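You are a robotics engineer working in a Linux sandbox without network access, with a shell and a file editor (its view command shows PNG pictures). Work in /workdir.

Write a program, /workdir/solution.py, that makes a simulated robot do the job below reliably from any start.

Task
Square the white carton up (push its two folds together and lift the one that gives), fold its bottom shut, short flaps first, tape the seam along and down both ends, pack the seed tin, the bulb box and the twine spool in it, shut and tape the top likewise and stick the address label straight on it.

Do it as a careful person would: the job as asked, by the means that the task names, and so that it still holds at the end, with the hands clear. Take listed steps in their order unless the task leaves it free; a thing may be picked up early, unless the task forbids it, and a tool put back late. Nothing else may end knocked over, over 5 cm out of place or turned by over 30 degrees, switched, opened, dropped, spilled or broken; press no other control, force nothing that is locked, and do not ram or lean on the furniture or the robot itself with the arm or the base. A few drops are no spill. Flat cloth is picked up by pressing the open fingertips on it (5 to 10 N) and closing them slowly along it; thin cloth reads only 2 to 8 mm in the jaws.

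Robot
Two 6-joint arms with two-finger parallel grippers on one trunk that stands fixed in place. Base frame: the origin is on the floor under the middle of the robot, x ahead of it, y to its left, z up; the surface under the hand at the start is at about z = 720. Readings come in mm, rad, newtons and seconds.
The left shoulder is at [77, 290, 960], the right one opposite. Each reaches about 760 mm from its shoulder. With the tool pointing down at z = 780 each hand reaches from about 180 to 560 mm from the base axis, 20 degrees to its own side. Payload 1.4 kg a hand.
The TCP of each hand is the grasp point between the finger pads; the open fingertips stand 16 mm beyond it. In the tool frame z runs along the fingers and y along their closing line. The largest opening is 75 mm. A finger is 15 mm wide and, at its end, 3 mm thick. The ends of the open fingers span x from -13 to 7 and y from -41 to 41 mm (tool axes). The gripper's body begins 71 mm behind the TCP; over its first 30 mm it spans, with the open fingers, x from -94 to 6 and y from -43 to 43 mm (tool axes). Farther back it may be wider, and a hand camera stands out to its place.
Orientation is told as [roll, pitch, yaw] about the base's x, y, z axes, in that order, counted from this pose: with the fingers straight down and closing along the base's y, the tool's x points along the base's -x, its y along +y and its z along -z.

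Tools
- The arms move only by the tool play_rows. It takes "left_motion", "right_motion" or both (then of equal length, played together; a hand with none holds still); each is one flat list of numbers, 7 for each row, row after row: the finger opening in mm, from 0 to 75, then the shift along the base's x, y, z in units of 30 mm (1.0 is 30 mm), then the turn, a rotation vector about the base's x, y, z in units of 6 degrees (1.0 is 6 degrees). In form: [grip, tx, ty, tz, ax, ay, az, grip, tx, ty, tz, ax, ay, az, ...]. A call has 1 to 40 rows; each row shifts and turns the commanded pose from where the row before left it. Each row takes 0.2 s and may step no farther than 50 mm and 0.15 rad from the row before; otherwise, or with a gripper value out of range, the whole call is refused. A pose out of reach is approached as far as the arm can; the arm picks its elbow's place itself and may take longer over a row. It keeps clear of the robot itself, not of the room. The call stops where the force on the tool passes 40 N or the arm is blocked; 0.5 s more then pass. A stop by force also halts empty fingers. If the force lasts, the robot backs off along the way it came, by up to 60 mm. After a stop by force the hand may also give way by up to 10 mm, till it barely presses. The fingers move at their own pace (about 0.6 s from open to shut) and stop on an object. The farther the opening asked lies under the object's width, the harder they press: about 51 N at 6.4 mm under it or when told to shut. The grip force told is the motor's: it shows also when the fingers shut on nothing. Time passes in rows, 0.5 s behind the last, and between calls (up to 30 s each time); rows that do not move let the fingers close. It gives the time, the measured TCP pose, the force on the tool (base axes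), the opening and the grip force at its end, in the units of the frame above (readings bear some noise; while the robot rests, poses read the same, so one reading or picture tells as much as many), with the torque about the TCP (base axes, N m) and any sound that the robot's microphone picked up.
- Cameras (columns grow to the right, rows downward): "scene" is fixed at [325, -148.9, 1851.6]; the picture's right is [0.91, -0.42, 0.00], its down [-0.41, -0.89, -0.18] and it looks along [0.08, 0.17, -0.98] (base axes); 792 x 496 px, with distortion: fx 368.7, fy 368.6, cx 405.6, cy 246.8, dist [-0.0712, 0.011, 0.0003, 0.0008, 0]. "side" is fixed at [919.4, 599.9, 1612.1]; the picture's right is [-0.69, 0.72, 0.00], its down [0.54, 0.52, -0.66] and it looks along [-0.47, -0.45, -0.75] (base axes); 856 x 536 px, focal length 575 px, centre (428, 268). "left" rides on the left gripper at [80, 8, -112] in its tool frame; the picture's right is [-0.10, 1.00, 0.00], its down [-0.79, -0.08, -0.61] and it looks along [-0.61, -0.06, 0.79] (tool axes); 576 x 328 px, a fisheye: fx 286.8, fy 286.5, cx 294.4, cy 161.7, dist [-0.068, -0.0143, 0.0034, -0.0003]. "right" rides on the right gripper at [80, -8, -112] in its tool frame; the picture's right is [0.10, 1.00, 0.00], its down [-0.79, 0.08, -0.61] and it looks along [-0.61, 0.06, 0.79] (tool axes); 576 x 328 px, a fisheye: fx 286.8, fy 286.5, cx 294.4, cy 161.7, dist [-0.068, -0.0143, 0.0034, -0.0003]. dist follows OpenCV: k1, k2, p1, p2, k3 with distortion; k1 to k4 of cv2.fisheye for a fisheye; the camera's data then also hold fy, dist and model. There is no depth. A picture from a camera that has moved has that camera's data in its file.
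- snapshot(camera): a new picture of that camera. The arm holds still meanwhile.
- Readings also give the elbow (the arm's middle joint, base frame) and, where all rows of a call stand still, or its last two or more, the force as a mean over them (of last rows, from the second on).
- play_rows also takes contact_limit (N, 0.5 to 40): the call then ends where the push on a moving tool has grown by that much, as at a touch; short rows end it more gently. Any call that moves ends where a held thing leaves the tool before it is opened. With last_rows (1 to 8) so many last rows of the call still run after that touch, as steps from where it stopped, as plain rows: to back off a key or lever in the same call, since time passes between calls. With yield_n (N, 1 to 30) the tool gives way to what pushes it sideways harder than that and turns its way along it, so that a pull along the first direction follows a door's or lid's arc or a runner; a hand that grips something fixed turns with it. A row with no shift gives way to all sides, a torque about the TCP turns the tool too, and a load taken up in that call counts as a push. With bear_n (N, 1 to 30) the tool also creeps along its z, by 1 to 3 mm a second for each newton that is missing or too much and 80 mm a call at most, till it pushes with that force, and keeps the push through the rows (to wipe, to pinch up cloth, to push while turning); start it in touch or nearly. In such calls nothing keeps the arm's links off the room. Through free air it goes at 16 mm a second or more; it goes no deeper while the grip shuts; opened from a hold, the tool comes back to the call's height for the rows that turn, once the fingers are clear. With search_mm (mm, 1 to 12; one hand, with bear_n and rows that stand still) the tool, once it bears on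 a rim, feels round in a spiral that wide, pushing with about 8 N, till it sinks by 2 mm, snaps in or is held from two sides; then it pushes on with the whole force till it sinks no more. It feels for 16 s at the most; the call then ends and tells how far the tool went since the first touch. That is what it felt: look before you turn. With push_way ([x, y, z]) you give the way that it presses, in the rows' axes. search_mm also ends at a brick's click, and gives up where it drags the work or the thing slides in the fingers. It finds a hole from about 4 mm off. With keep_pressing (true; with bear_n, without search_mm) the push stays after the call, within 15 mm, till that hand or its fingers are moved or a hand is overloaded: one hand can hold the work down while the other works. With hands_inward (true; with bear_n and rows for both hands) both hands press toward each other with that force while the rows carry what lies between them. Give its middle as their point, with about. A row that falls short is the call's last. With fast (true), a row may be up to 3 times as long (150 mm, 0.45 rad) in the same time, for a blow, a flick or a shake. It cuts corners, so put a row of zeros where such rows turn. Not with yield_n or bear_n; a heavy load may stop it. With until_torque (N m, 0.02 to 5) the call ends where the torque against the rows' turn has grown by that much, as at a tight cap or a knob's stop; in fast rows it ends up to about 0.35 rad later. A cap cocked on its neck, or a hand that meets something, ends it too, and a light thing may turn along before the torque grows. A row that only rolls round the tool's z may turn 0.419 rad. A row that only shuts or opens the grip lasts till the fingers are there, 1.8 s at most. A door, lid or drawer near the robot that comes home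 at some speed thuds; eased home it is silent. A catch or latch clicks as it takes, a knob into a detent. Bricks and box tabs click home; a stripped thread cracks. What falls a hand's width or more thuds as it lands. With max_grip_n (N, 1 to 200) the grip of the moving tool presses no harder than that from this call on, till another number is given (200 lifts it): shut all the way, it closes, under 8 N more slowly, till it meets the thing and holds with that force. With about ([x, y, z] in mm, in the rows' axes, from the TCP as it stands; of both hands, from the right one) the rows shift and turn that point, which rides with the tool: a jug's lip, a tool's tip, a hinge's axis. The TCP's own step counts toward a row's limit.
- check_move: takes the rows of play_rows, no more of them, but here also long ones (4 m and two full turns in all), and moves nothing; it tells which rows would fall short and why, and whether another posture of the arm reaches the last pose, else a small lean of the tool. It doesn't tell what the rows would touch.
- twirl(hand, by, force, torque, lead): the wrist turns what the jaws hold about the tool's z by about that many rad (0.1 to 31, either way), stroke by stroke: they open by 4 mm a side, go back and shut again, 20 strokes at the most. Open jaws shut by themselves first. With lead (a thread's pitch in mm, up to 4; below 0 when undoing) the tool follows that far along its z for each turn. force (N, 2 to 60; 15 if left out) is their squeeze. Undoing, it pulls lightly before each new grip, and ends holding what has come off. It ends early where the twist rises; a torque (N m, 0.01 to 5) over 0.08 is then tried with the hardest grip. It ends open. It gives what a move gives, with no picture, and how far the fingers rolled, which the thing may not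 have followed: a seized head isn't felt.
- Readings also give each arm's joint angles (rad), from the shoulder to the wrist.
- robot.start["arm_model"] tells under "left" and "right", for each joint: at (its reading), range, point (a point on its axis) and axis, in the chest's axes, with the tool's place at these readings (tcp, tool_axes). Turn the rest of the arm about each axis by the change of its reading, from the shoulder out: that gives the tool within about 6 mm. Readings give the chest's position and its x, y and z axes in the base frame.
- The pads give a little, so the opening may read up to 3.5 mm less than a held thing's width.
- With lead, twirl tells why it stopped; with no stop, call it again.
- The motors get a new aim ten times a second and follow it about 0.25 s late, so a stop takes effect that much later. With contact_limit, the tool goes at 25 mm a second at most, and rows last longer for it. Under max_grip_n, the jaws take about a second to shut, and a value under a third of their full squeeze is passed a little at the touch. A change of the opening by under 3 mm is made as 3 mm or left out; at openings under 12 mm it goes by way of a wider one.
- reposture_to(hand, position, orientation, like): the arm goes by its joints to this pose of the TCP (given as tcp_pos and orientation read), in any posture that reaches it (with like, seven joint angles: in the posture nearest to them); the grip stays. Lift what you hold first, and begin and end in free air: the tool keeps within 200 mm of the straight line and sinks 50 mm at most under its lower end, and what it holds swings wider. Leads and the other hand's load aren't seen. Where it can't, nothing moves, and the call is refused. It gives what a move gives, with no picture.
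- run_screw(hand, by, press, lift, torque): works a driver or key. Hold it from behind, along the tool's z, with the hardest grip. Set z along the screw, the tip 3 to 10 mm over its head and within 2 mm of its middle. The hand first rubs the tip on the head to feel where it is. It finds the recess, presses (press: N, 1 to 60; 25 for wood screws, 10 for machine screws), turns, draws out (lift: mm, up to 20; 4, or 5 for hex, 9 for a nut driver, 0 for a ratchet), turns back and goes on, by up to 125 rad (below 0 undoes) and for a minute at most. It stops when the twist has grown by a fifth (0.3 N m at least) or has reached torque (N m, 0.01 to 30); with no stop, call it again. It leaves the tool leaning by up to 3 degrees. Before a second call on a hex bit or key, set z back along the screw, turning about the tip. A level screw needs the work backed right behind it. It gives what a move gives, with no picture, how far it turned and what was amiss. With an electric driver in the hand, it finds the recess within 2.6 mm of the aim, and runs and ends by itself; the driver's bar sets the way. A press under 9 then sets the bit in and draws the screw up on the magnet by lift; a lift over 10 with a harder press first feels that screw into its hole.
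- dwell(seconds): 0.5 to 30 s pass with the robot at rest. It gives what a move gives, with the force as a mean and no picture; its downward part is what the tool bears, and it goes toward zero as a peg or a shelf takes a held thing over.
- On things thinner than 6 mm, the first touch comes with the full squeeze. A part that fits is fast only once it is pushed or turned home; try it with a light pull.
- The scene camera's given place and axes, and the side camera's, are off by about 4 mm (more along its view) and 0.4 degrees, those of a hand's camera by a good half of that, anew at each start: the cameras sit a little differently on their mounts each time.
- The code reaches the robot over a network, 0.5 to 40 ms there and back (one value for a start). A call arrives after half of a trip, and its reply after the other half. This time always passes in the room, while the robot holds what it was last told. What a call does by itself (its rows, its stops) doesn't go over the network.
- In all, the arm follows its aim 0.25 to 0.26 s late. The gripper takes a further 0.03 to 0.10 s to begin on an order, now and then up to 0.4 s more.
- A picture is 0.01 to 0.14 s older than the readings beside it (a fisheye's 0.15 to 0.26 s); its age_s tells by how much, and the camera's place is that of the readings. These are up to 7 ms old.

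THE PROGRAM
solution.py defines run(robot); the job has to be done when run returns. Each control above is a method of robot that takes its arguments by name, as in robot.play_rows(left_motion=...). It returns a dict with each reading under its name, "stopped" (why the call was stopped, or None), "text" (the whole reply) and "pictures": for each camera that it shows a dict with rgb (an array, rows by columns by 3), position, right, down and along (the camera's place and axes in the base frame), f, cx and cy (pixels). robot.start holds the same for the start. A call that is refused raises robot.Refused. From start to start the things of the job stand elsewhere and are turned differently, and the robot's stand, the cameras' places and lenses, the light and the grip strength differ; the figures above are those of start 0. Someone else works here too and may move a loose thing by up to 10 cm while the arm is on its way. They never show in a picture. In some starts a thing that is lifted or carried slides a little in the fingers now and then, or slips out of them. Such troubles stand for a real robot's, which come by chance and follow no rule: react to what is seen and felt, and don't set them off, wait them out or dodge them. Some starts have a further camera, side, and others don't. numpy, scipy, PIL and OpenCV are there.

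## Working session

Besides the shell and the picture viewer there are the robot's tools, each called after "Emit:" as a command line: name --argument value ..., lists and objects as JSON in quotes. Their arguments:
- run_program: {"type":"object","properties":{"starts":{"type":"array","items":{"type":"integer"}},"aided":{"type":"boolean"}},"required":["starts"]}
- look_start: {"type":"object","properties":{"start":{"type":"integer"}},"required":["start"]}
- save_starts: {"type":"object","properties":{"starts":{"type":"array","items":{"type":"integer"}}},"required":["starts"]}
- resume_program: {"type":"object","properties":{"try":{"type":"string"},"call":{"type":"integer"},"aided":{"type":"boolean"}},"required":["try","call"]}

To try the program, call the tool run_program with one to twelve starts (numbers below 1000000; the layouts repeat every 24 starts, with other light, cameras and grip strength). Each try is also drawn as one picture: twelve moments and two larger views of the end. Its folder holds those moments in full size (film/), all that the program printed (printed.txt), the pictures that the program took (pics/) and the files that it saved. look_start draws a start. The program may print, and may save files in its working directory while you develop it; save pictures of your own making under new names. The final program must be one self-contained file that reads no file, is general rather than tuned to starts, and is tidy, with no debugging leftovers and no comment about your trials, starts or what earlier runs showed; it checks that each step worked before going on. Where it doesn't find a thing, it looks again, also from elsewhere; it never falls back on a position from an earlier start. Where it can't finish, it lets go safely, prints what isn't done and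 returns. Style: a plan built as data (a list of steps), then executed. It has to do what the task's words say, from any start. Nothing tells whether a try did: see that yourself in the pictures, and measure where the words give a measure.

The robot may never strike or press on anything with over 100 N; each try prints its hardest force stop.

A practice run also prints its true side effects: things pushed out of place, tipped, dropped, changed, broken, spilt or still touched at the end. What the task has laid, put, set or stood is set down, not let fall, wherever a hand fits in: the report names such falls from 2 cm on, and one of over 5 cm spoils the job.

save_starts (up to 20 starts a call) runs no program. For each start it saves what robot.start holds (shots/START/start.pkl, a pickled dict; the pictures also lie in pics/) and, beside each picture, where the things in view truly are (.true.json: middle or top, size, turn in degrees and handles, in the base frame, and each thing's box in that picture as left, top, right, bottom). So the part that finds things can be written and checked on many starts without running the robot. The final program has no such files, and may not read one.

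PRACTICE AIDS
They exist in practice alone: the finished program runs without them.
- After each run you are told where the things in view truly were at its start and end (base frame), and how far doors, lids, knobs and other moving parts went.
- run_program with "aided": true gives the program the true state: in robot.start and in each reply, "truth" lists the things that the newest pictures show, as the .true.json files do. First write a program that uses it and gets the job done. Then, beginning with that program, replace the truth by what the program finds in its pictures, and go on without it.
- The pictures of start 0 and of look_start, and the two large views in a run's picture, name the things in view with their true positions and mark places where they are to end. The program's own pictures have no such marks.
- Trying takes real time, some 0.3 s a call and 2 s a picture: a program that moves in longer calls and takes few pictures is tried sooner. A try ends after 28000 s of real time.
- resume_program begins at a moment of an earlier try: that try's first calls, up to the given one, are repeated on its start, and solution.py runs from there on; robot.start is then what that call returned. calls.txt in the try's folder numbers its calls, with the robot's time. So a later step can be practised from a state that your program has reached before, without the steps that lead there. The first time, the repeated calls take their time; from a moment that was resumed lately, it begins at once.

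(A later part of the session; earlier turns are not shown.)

```bash
cd /workdir; ls; wc -l dev/src/*.py; cat dev/src/00_head.py dev/src/10_camera.py dev/src/15_shapes.py
```

```text
dev
pics
runs
shots
solution.py
start0
v
   96 dev/src/00_head.py
   60 dev/src/10_camera.py
   88 dev/src/15_shapes.py
  322 dev/src/20_arm.py
  126 dev/src/30_flat.py
  111 dev/src/35_things.py
   83 dev/src/50_job.py
  596 dev/src/55_steps.py
 1482 total
"""Set up a flat carton, pack it, tape it shut and label it, with two soft-jointed arms.

Lengths are in mm and angles in degrees (joint angles in rad). A pose is a 4 x 4 matrix.
"""
import time
from collections import namedtuple
from functools import lru_cache
from itertools import product

import cv2
import numpy as np
from scipy import ndimage
from scipy.optimize import least_squares
from scipy.spatial.distance import cdist
from scipy.spatial.transform import Rotation

TABLE = 720.0
X, Y, Z = np.eye(3)
inverse = np.linalg.inv
norm = np.linalg.norm


class Failed(Exception):
    """A step did not work."""


# ---------------------------------------------------------------- geometry

def unit(vector):
    vector = np.asarray(vector, float)
    return vector / (norm(vector, axis=-1, keepdims=True) + 1e-12)


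def wrap(angle, period=360.0):
    return (angle + period / 2) % period - period / 2


def sin(angle):
    return np.sin(np.radians(angle))


def cos(angle):
    return np.cos(np.radians(angle))


def bearing(vector):
    return np.degrees(np.arctan2(vector[1], vector[0]))


def shift(x=0.0, y=0.0, z=0.0):
    pose = np.eye(4)
    pose[:3, 3] = x, y, z
    return pose


def rx(angle):
    c, s = cos(angle), sin(angle)
    return np.array([[1, 0, 0, 0], [0, c, -s, 0], [0, s, c, 0], [0, 0, 0, 1.0]])


def ry(angle):
    c, s = cos(angle), sin(angle)
    return np.array([[c, 0, s, 0], [0, 1, 0, 0], [-s, 0, c, 0], [0, 0, 0, 1.0]])


def rz(angle):
    c, s = cos(angle), sin(angle)
    return np.array([[c, -s, 0, 0], [s, c, 0, 0], [0, 0, 1, 0], [0, 0, 0, 1.0]])


def twist(six):
    """The pose made of a shift and a rotation vector."""
    pose = shift(*six[:3])
    pose[:3, :3] = cv2.Rodrigues(np.radians(np.asarray(six[3:], float)))[0]
    return pose


def nudged(pose, six):
    """The pose shifted, and turned about its own origin, in the base's axes."""
    result = shift(*(pose[:3, 3] + six[:3]))
    result[:3, :3] = twist(six)[:3, :3] @ pose[:3, :3]
    return result


def difference(start, end):
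    """The six numbers that nudge one pose onto the other."""
    turn = Rotation.from_matrix(end[:3, :3] @ start[:3, :3].T).as_rotvec(degrees=True)
    return np.r_[end[:3, 3] - start[:3, 3], turn]


def carry(pose, points):
    return np.asarray(points, float) @ pose[:3, :3].T + pose[:3, 3]


def on_table(x, y, yaw):
    return shift(x, y, TABLE) @ rz(yaw)
# ---------------------------------------------------------------- pictures

class Picture:
    """An image together with its camera's lens and pose."""

    def __init__(self, data, pose=None):
        self.rgb = np.asarray(data["rgb"], np.uint8)
        self.grey = cv2.GaussianBlur(self.rgb.astype(np.float32).mean(2), (0, 0), 0.7)
        self.focal = np.array([data["f"], data.get("fy", data["f"])])
        self.centre = np.array([data["cx"], data["cy"]])
        self.fisheye = data.get("model") == "fisheye"
        self.dist = np.r_[data.get("dist", []), np.zeros(5)]
        self.usable = np.ones(self.grey.shape, np.uint8)
        if pose is None:
            pose = np.eye(4)
            pose[:3] = np.stack([data[key] for key in ("right", "down", "along", "position")], 1)
        self.pose = pose

    def project(self, points, pose=None):
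        x, y, z = np.moveaxis(carry(inverse(self.pose if pose is None else pose), points), -1, 0)
        k = self.dist
        if self.fisheye:
            radius = np.maximum(np.hypot(x, y), 1e-9)
            angle = np.minimum(np.arctan2(radius, z), 1.6)
            gain = angle * np.polyval([k[3], k[2], k[1], k[0], 1], angle ** 2) / radius
            u, v = x * gain, y * gain
        else:
            x, y = x / np.maximum(z, 1), y / np.maximum(z, 1)
            r2 = x * x + y * y
            gain = np.polyval([k[4], k[1], k[0], 1], r2)
            u = x * gain + 2 * k[2] * x * y + k[3] * (r2 + 2 * x * x)
            v = y * gain + 2 * k[3] * x * y + k[2] * (r2 + 2 * y * y)
        return np.stack([u, v], -1) * self.focal + self.centre

    def colours(self, points):
        """The colours seen at a grid of points; black where the picture has none."""
        pixels = self.project(points).astype(np.float32)
        seen = cv2.remap(self.usable, pixels, None, cv2.INTER_NEAREST)
        return cv2.remap(self.rgb, pixels, None, cv2.INTER_LINEAR) * seen[..., None]

    def profiles(self, points, along, outward, reach, pose=None, image=None):
        """Brightness across edges, in quarter-pixel steps, with its pixels and normals."""
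        middle = self.project(points, pose)
        tangent = unit(self.project(points + along, pose) - middle)
        normal = tangent[:, ::-1] * [1, -1]
        normal *= np.sign(((self.project(points + outward, pose) - middle) * normal).sum(1))[:, None]
        pixels = middle[:, None] + normal[:, None] * np.arange(-reach, reach + 0.01, 0.25)[:, None]
        image = self.grey if image is None else image
        values = np.mean([read_at(image, pixels + step * tangent[:, None]) for step in (-2.4, -0.8, 0.8, 2.4)], 0)
        return values, pixels, normal, read_at(self.usable, pixels, 0).min(1) > 0


def read_at(image, pixels, order=1):
    return ndimage.map_coordinates(image, [pixels[..., 1], pixels[..., 0]], order=order)


def grid(pose, xs, ys):
    """Points in the pose's xy plane, as rows along x."""
    x, y = np.meshgrid(xs, ys)
    return carry(pose, np.stack([x, y, np.zeros_like(x)], -1))
# ---------------------------------------------------------------- shapes

Block = namedtuple("Block", "pose half")


def block(pose, xs, ys, zs):
    """The block that spans these ranges in the pose's frame."""
    spans = np.array([xs, ys, zs], float)
    return Block(pose @ shift(*spans.mean(1)), abs(spans[:, 1] - spans[:, 0]) / 2)


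def beads(start, end, count):
    """Balls (x, y, z, radius) in a row."""
    return np.linspace(start, end, count)


def moved(pose, balls):
    return np.c_[carry(pose, balls[:, :3]), balls[:, 3]]


def gap(balls, blocks):
    """The least distance between balls and blocks."""
    poses, halves = (np.array(part) for part in zip(*blocks))
    beyond = abs((balls[:, :3] - poses[:, None, :3, 3]) @ poses[:, :3, :3]) - halves[:, None]
    return (norm(beyond.clip(0), axis=2) + beyond.max(2).clip(None, 0) - balls[:, 3]).min()


def apart(balls, others):
    return (cdist(balls[:, :3], others[:, :3]) - balls[:, 3:] - others[:, 3]).min()


@lru_cache
def hand_shape(opening):
    """The hand as balls in the tool frame."""
    parts = [beads((-44, 0, -112, 33), (-44, 0, -166, 36), 3), beads((-10, 0, -121, 7), (70, 0, -121, 8), 6),
             beads((87, -8, -121, 14), (87, 8, -121, 14), 2)]
    parts += [beads((-80, y, z, 15), (-8, y, z, 15), 5) for y in (-30, 0, 30) for z in (-72, -90)]
    for s in (1, -1):
        parts.append(beads((-58, s * (58 - opening / 3), -76, 7), (-30, s * (58 - opening / 3), -76, 7), 3))
        for edge in ([(3, 14, 2), (3, 4, 3), (3, -8, 3), (1, -22, 5), (-3, -40, 9), (-6, -56, 12)],
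                     [(-3, 14, 2), (-10, 6, 3), (-21, -9, 3), (-31, -27, 6), (-42, -45, 9), (-60, -56, 12)]):
            parts.append([(x, s * (opening / 2 + r), z, r) for x, z, r in edge])
    return np.vstack(parts)


LENGTH, WIDTH, HEIGHT, FLAP = 213.0, 153.0, 101.0, 75.5
FAR, LEFT, NEAR, RIGHT = range(4)


class Carton(namedtuple("Carton", "pose corner flaps", defaults=(90.0, (0.0,) * 8))):
    """The opened carton: its middle (x along the seam, z toward the end in work), a corner's angle, its flaps' angles.

    The sides are numbered round z from +x; flaps 0 to 3 are at the end in work, 4 to 7 at the other.
    """

    def wall(self, side):
        """The middle of a wall, x outward."""
        frame = self.pose @ rz(180 * (side // 2))
        if side % 2:
            return frame @ rz(self.corner) @ shift(WIDTH / 2) @ rz(90 - self.corner)
        return frame @ shift(LENGTH / 2) @ rz(self.corner - 90)

    def flap(self, index, angle=None):
        """The middle of a flap's crease, x out of its outer face, z toward its edge."""
        angle = self.flaps[index] if angle is None else angle
        return self.wall(index % 4) @ rx(180 * (index // 4)) @ shift(z=HEIGHT / 2 - 3.5 * (1 - index % 2)) @ ry(-angle)

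    @property
    def seam(self):
        return self.pose @ shift(z=HEIGHT / 2)

    def folded(self, angles):
        return self._replace(flaps=tuple(angles.get(i, angle) for i, angle in enumerate(self.flaps)))

    def panels(self):
        """The eight flaps and the four walls as blocks."""
        spans = [np.array([-0.5, 0.5]) * size for size in (WIDTH, LENGTH) * 4]
        return ([block(self.flap(i), (-1.5, 1.5), spans[i] + [4, -4], (0, FLAP)) for i in range(8)]
                + [block(self.wall(i), (-1.5, 1.5), spans[i], (-HEIGHT / 2, HEIGHT / 2)) for i in range(4)])


# The tape gun's frame: in the middle of its roller, x from the handle to the nose, y toward the roll,
# z along the roller (up, as the gun lies).
ROLLER, HANDLE, HUB = 12.0, 33.3, np.array([-105.0, 58.0, 0.0])
GUN_SHAPE = np.vstack(
    [beads((-280, HANDLE, 0, 17), (-170, HANDLE, 0, 17), 7), [(*HUB, 30)]]
    + [beads((0, 0, z, 12), (-60, 25, z, 12), 5) for z in (-17, 0, 17)]
    + [[(*HUB + [41 * cos(a), 41 * sin(a), z], 14) for a in range(0, 360, 30)] for z in (-15, 15)])
```

```bash
cd /workdir; cat dev/src/20_arm.py
```

```text
# ---------------------------------------------------------------- arms

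JOINT_LOW = np.array([-2.583, -1.536, 0.035, -1.536, 0.035, -2.059])
JOINT_HIGH = np.array([3.019, 2.059, 3.054, 1.536, 3.107, 2.059])
UPPER_ARM, FOREARM, ELBOW_KINK = 264.0, np.hypot(245, 60), np.arctan2(60, 245)
FLANGE = shift(166.3, 0, -44) @ ry(90)
STIFFNESS = np.array([80.0, 80, 80, 10, 10, 10])          # of the motors, N m / rad
GIVE = np.radians([0.07, 0.07, 0.08, 0.55, 0.55, 0.55])   # behind the motors, rad / N m
BACKLASH = np.radians([0.15, 0, 0, 0, 0.1, 0.12])
FRICTION = np.radians([0.33, 1.35, 1.1, 1.35, 1.1, 0.75])  # how far each joint stays behind its command
LEAD = np.array([0, 0, 0, 0.7, 0.4, 0.4])                 # rows by which the wrist trails the other joints
FINGERTIP = 16.0
PARKED = np.array([-1.0, -0.25, 1.95, 0.95, 1.57, 0.0])


def tool(tip, heading=0.0, tilt=0.0, roll=0.0):
    """The hand with its fingertips at a point, tilted from upright to point toward a heading."""
    return shift(*tip) @ rz(heading) @ ry(-tilt) @ rz(roll) @ ry(180) @ shift(z=-FINGERTIP)


# What an arm does in one leg: where to (a pose or joint angles), the finger opening, the push at the end.
Order = namedtuple("Order", "to grip push", defaults=(None, None, (0, 0, 0)))


class Arm:
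    """One arm: its kinematics, its errors as calibrated, and what it was last told."""

    def __init__(self, name, side):
        self.name, self.side = name, side
        self.base = np.array([60, 300 * side, 960.0])
        self.mount = shift(79.55, 7.75 * side, -112) @ rz(5.6 * side) @ ry(-37.8) @ rz(90)
        self.errors = np.zeros(15)      # joint zeros, the base's place, the camera's mount
        self.friction = FRICTION
        self.droop = np.radians([0.0, 0.15, 0.25, 0.0, 0.0, 0.0])
        self.unload()
        self.push = np.zeros(3)
        self.grip = 75.0
        self.way = np.zeros(6)          # the direction in which each joint last moved
        self.aim = self.sent = self.joints = self.width = self.force = None

    def unload(self):
        self.load = (0.0, np.zeros(3))  # weight in N and its place in the tool frame
        self.held = np.zeros((0, 4))    # the shape of what the hand holds
        self.point = Z * FINGERTIP      # where pushes act, in the tool frame

    def links(self, q):
        """The frames of the six joints and of the tool."""
        a, s = np.degrees(q), self.side
        frames = [shift(*self.base) @ rz(-s * a[0])]
        for step in (shift(20) @ ry(a[1]), shift(z=UPPER_ARM) @ ry(a[2] - 90), shift(245, 0, 60) @ ry(a[3]),
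                     shift(74) @ rz(s * (a[4] - 90)), rx(-s * a[5]), FLANGE):
            frames.append(frames[-1] @ step)
        return frames

    def solve(self, pose):
        """Nominal joint angles for a pose, and their margin to the limits (negative: out of reach)."""
        wrist = carry(pose, [-44, 0, -166.3]) - self.base
        yaw = bearing(wrist)
        fingers = (rz(-yaw) @ pose)[:3, 2]
        pitch = np.radians(wrap(bearing([fingers[0], -fingers[2]]) - 60) + 60)
        swing = np.arcsin(np.clip(fingers[1], -1, 1))
        out, up = norm(wrist[:2]) - 20 - 74 * np.cos(pitch), wrist[2] + 74 * np.sin(pitch)
        bend = (out ** 2 + up ** 2 - UPPER_ARM ** 2 - FOREARM ** 2) / (2 * UPPER_ARM * FOREARM)
        elbow = np.arccos(np.clip(bend, -1, 0.995))
        shoulder = np.arctan2(out, up) - np.arctan2(FOREARM * np.sin(elbow), UPPER_ARM + FOREARM * np.cos(elbow))
        rest = (rz(yaw) @ ry(np.degrees(pitch)) @ rz(np.degrees(swing))).T @ pose @ ry(-90)
        q = np.array([-self.side * np.radians(yaw), shoulder, elbow + ELBOW_KINK,
                      pitch + np.pi / 2 - shoulder - elbow - ELBOW_KINK, np.pi / 2 + self.side * swing,
                      -self.side * np.arctan2(rest[2, 1], rest[1, 1])])
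        return q, min((q - JOINT_LOW).min(), (JOINT_HIGH - q).min(), 2 * (0.98 - bend))

    def jacobian(self, frames, point):
        """How a point of the tool moves with each joint, in m / rad."""
        axes = np.array([-self.side * frames[0][:3, 2], frames[1][:3, 1], frames[2][:3, 1], frames[3][:3, 1],
                         self.side * frames[4][:3, 2], -self.side * frames[5][:3, 0]])
        return np.cross(axes, point - np.array([frame[:3, 3] for frame in frames[:6]])) / 1000

    def load_torque(self, frames):
        return -self.load[0] * self.jacobian(frames, carry(frames[6], self.load[1]))[:, 2]

    def sag(self, q):
        """How far gravity bends each joint beyond its motor's reading."""
        frames = self.links(q)
        torque = self.load_torque(frames)
        for weight, link, place in ((12, 2, (0, 0, 0)), (6, 3, (0, 0, 0)), (5, 4, (0, 0, 0)), (7, 6, (-40, 0, -105))):
            torque[:link] -= weight * self.jacobian(frames, carry(frames[link], place))[:link, 2]
        return torque * GIVE

    def true_pose(self, bent, errors=None):
        errors = self.errors if errors is None else errors
        return shift(*errors[6:9]) @ self.links(bent + np.radians(errors[:6]))[6]

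    def camera_pose(self, bent, errors=None):
        errors = self.errors if errors is None else errors
        return self.true_pose(bent, errors) @ nudged(self.mount, errors[9:15])

    def joints_for(self, pose):
        """The motor angles that truly bring the tool to a pose, and their margin."""
        q, margin = self.solve(shift(*-self.errors[6:9]) @ pose)
        q = q - np.radians(self.errors[:6]) - self.sag(q)
        return q, min(margin + 0.1, (q - JOINT_LOW).min(), (JOINT_HIGH - q).min(), q[2] - ELBOW_KINK - 0.2)

    def shape(self, q, opening):
        """The forearm, the wrist and the hand as balls."""
        frames = [shift(*self.errors[6:9]) @ frame for frame in self.links(q + np.radians(self.errors[:6]))]
        return np.vstack([moved(frames[2], beads((0, 0, 0, 50), (0, 0, 0, 50), 1)),
                          moved(frames[2], beads((40, 0, 55, 38), (245, 0, 60, 38), 6)),
                          moved(frames[4], beads((0, 0, 0, 35), (0, 0, 60, 33), 2)),
                          moved(self.true_pose(q + self.sag(q)), np.vstack([hand_shape(opening), self.held]))])

    @property
    def bent(self):
        return self.joints + self.sag(self.joints) - BACKLASH * self.way

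    @property
    def pose(self):
        """Where the tool is."""
        return self.true_pose(self.bent)

    @property
    def goal(self):
        """Where the tool was last sent."""
        return self.true_pose(self.aim + self.sag(self.aim))

    @property
    def tip(self):
        return carry(self.pose, self.point)

    @property
    def lag(self):
        """How far the fingertips are held back from their goal."""
        return carry(self.goal, self.point) - self.tip

    def ease(self, poses, opening, blocks):
        """How easily the arm takes some poses: the least of its room in mm and its joints' margin in 0.01 rad."""
        joints, margins = zip(*map(self.joints_for, poses))
        if min(margins) < 0:
            return 100 * min(margins) - 10
        return min(100 * min(margins), *(gap(self.shape(q, opening), blocks) for q in joints))

    def choose(self, options, poses, opening, blocks, enough=14):
        """The first option whose poses come easily enough, or else the easiest."""
        best = (-np.inf, None)
        for option in options:
            best = max(best, (self.ease(poses(option), opening, blocks), option), key=lambda pair: pair[0])
            if best[0] >= enough:
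                break
        if best[0] < -18:
            raise Failed(f"the {self.name} hand has no reach or no room")
        return best[1]

    def detour(self, end, opening, blocks, other):
        """Joint angles to pass through on the way to others, so as to keep clear of blocks and the other arm."""
        def room(q):
            balls = self.shape(q, opening)
            return min(gap(balls, blocks), apart(balls, other) - 10)
        chance = np.random.default_rng(0)
        ends = [(q, room(q) - 2) for q in (self.aim, end)]
        best = (-np.inf, None)
        for spread in np.linspace(0, 0.7, 250):
            via = (self.aim + end) / 2 + spread * (chance.normal(size=6) * [0.7, 0.7, 0.7, 0.7, 0.7, 1] - [0, 0.8, 0.2, 0, 0, 0])
            via, spare = np.clip(via, JOINT_LOW + [0.2, 0.2, 0.6, 0.1, 0.3, 0.1], JOINT_HIGH - 0.2), 0
            for part, (q, start) in product(np.linspace(0.1, 1, 10), ends):
                spare = min(spare, room(q + (via - q) * part) - min(30, start + 30 * part * min(1, norm(via - q))))
                if spare <= best[0]:
                    break
            else:
                best = spare, via
                if spare >= 0:
                    break
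        if best[0] < -22:
            raise Failed(f"the {self.name} arm finds no free way")
        return best[1]

    def leg(self, start, target, count):
        """Joint angles along a straight leg to a pose, or to other joint angles."""
        parts = np.arange(1, count + 1) / count
        if target.ndim == 1:
            return [start + (target - start) * part for part in parts]
        origin = self.true_pose(start + self.sag(start))
        whole = difference(origin, target)
        path = [self.joints_for(nudged(origin, whole * part)) for part in parts]
        if min(margin for _, margin in path) < -0.12:
            raise Failed(f"the {self.name} hand cannot reach {target[:3, 3].round()}")
        return [q for q, _ in path]

    def command(self, q, way, push):
        """The pose to ask for so that the joints, against friction and load, come to q and give a push."""
        frames = self.links(q)
        torque = self.jacobian(frames, carry(frames[6], self.point)) @ push - self.load_torque(frames)
        q = q + self.friction * way - self.droop + torque / STIFFNESS
        return self.links(np.clip(q, JOINT_LOW + 0.01, JOINT_HIGH - 0.01))[6]

    def follow(self, order, count):
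        """Commands for one leg; the first only takes up the friction."""
        path = np.array([self.aim] + self.leg(self.aim, self.aim if order.to is None else order.to, count))
        pushes = np.linspace(self.push, self.push if order.to is None else order.push, count + 1)
        steps = np.diff(path, axis=0)
        commands = []
        for q, came, goes, push in zip(path, [steps[0], *steps], [0, *steps[1:], 0], pushes):
            self.way = np.clip(self.way + came / np.radians(0.15), -1, 1)
            commands.append(self.command(q + LEAD * goes, self.way, push))
        self.aim, self.push = path[-1], pushes[-1]
        self.grip = self.grip if order.grip is None else float(order.grip)
        return commands

    def learn(self):
        """Correct the friction figures by what the joints lack of their aim, and set out for the rest."""
        lack = np.clip(self.aim - self.joints, -0.015, 0.015)
        lack *= abs(lack) > 0.0015
        self.friction = np.clip(self.friction + lack * self.way / 2, 0.4 * FRICTION, 1.6 * FRICTION)
        self.droop = np.clip(self.droop - lack * abs(self.way) / 2, -0.012, 0.015)
        self.way = np.where(lack, np.sign(lack), self.way)

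    def duration(self, order, speed):
        """The rows that a leg needs."""
        rows = 0 if order.grip is None else abs(order.grip - self.grip) / 25
        if order.to is not None:
            whole = difference(self.goal, order.to if order.to.ndim == 2 else self.true_pose(order.to))
            rows = max(rows, max(norm(whole[:3]), 3 * norm(whole[3:])) / (0.2 * speed))
        return int(np.ceil(rows))


class Rig:
    """Both arms and the cameras."""

    def __init__(self, robot):
        self.robot = robot
        self.heard = ""
        self.left, self.right = self.arms = Arm("left", 1), Arm("right", -1)
        self.read(robot.start)
        for arm in self.arms:
            arm.aim, arm.sent = arm.joints, arm.links(arm.joints)[6]

    def read(self, reply):
        for arm in self.arms:
            arm.joints = np.delete(reply[arm.name + "_joint angles"], 2)
            arm.width = reply[arm.name + "_width"]
            arm.force = np.array(reply[arm.name + "_ft_force"])
        self.heard += reply.get("heard") or ""
        return reply["stopped"] or ("out of reach" if "out of reach" in reply["text"] else None)

    def wait(self, seconds=0.5):
        self.read(self.robot.dwell(seconds=seconds))

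    def anchor(self, arm, q):
        """Send the arm to joint angles by an absolute order, so that its command is known."""
        pose = arm.links(q)[6]
        angles = Rotation.from_matrix((pose @ ry(180))[:3, :3]).as_euler("xyz")
        self.read(self.robot.reposture_to(hand=arm.name, position=pose[:3, 3].tolist(), orientation=angles.tolist(),
                                          like=np.insert(q, 2, 0).tolist()))
        arm.aim, arm.sent, arm.way, arm.push = q, pose, np.zeros(6), np.zeros(3)

    def move(self, *legs, speed=150.0, **options):
        """Play legs one after another.

        A leg maps arms to an Order or just its target, and may set its own "speed" in mm/s or least "rows".
        """
        moving = [arm for arm in self.arms if any(arm in leg for leg in legs)]
        rows = [row for leg in legs for row in self.rows(moving, leg, leg.get("speed", speed))]
        for first in range(0, len(rows), 40):
            motions = {arm.name + "_motion": [float(v) for row in rows[first:first + 40] for v in row[i]]
                       for i, arm in enumerate(moving)}
            stopped = self.read(self.robot.play_rows(**motions, **options))
            if stopped:
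                for arm in moving:
                    self.anchor(arm, arm.joints)
                raise Failed(f"a move was stopped ({stopped})")

    def travel(self, orders, blocks, speed=240.0):
        """Take hands through free air by their joints, together where they keep apart."""
        ways = {arm: [arm.aim] * 3 for arm in self.arms}
        for arm, order in orders.items():
            other = self.arms[arm is self.left]
            end = order.to if order.to.ndim == 1 else arm.joints_for(order.to)[0]
            via = arm.detour(end, max(arm.grip, order.grip or 0), blocks, other.shape(ways[other][2], other.grip))
            ways[arm] = [arm.aim, via, end]
        sweeps = [[arm.shape(q, 75) for i in (0, 1) for q in np.linspace(*way[i:i + 2], 6)] for arm, way in ways.items()]
        distances = [apart(*pair) for pair in zip(*sweeps)]
        together = min(distances) >= min(40, distances[0], distances[-1])
        for group in [orders] if together else [[arm] for arm in orders]:
            self.move(*({arm: Order(ways[arm][i], orders[arm].grip) for arm in group} for i in (1, 2)), speed=speed)

    def shut(self, force, *arms):
        self.move({**{arm: Order(grip=0) for arm in arms}, "rows": 6}, max_grip_n=force)

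    @staticmethod
    def rows(moving, leg, speed):
        """The rows of one leg, with the arms' aims brought up to date."""
        orders = [leg.get(arm, Order()) for arm in moving]
        orders = [order if isinstance(order, Order) else Order(order) for order in orders]
        count = max(leg.get("rows", 1), *(arm.duration(order, speed) for arm, order in zip(moving, orders)))
        rows = []
        for index, poses in enumerate(zip(*(arm.follow(order, count) for arm, order in zip(moving, orders)))):
            steps = np.array([difference(arm.sent, pose) for arm, pose in zip(moving, poses)])
            size = max(norm(steps[:, :3], axis=1).max() / 49, norm(steps[:, 3:], axis=1).max() / 8.5)
            if index or size > 0.15:
                parts = int(size) + 1
                rows += [[np.r_[arm.grip, step[:3] / 30, step[3:] / 6]
                          for arm, step in zip(moving, steps / parts)]] * parts
                for arm, pose in zip(moving, poses):
                    arm.sent = pose
        return rows

    def settle(self, *arms, within=1.2):
        """Bring hands that hang in free air closer to their goals."""
        for _ in range(4):
            off = [arm for arm in arms if norm(arm.lag) > within]
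            if off:
                self.wait()
                for arm in off:
                    arm.learn()
                self.move({arm: Order() for arm in off})

    def scene(self):
        return Picture(self.robot.snapshot(camera="scene")["pictures"]["scene"])

    def glance(self, *arms):
        """Pictures from hand cameras, once the arms have come to rest."""
        self.wait()
        return [Picture(self.robot.snapshot(camera=arm.name)["pictures"][arm.name], arm.camera_pose(arm.bent))
                for arm in arms]
```

```bash
cd /workdir; cat dev/src/50_job.py
```

```text
# ---------------------------------------------------------------- knowing the table

# Views of the flat carton for calibration: inward heading, tilt, roll, the camera's distance.
VIEWS = ((95, 40, -5, 400), (65, 30, 35, 350), (5, 55, 125, 390), (-20, 55, 175, 300),
         (-20, 30, 15, 360), (65, 10, -65, 370), (90, 50, -165, 400), (60, 55, -120, 380))
FIXED = [block(np.eye(4), (230, 2000), (-1500, 1500), (0, TABLE)), block(np.eye(4), (-200, 153), (-360, 360), (0, 960))]


class Bench(Rig):
    """The rig, and what is known about the things on the table."""

    def __init__(self, robot):
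        super().__init__(robot)
        self.flat = self.carton = None
        self.things, self.board = {}, []

    def around(self, *without):
        """The board and the things on the table as blocks."""
        return self.board + [part for name, pose in self.things.items() if name not in without
                             for part in solids(name, pose)]

    def obstacles(self, *without):
        """All that an arm can run into, without the named things and the numbered panels of the carton."""
        panels = self.carton.panels() if self.carton else []
        return FIXED + self.around(*without) + [panel for i, panel in enumerate(panels) if i not in without]

    def go(self, orders, speed=240.0):
        self.travel({arm: to if isinstance(to, Order) else Order(to) for arm, to in orders.items()}, self.obstacles(), speed)

    def park(self, *arms):
        away = [arm for arm in arms or self.arms if norm(arm.aim - PARKED) > 0.01]
        if away:
            self.go({arm: PARKED for arm in away})

    def search(self, what, finder):
        """Look for something from above; if need be again, with the arms out of the way on this side or that."""
        for swing in (None, 0, -0.5, 0.5):
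            if swing is not None:
                self.go({arm: PARKED + [swing, 0, 0, 0, 0, 0] for arm in self.arms})
            found = finder(self.scene())
            if found is not None:
                return found
        raise Failed(f"the {what} is not to be seen")

    def see_flat(self):
        self.flat = self.search("flat carton", find_flat)
        return self.flat

    def see_carton(self, **expected):
        guess = self.carton._replace(**expected)
        self.carton = self.search("carton", lambda picture: find_carton(picture, guess, self.shapes()))
        return self.carton

    def see(self, name):
        self.things[name] = self.search(name, find_label if name == LABEL else lambda picture: find_thing(picture, name))
        if name == LABEL:
            self.things[FEEDER] = self.things[LABEL] @ shift(26)
        return self.things[name]

    def shapes(self):
        return np.vstack([arm.shape(arm.joints, arm.grip) for arm in self.arms])

    def calibrate_arms(self):
        for arm in self.arms:
            self.anchor(arm, PARKED)
        flat = self.see_flat()
        for arm in self.arms:
            views = []
            for heading, tilt, roll, distance in VIEWS:
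                pose = tool((0, 0, 0), -arm.side * heading, tilt, -arm.side * roll)
                eye = flat[:3, 3] + 10 * Z - pose[:3, :3] @ unit([-0.42, 0, 0.9]) * distance
                q, margin = arm.solve(shift(*(eye - (pose @ arm.mount)[:3, 3])) @ pose)
                if margin > 0.04:
                    self.move({arm: Order(q, 75)}, speed=240)
                    views.append((*self.glance(arm), arm.bent))
            self.park(arm)
            if not calibrate(arm, views, flat):
                raise Failed(f"the {arm.name} arm could not be calibrated")

    def survey(self):
        self.board = find_board(self.scene(), self.flat)
        for name in (LABEL, TIN, BULBS, SPOOL, GUN):
            self.see(name)
```

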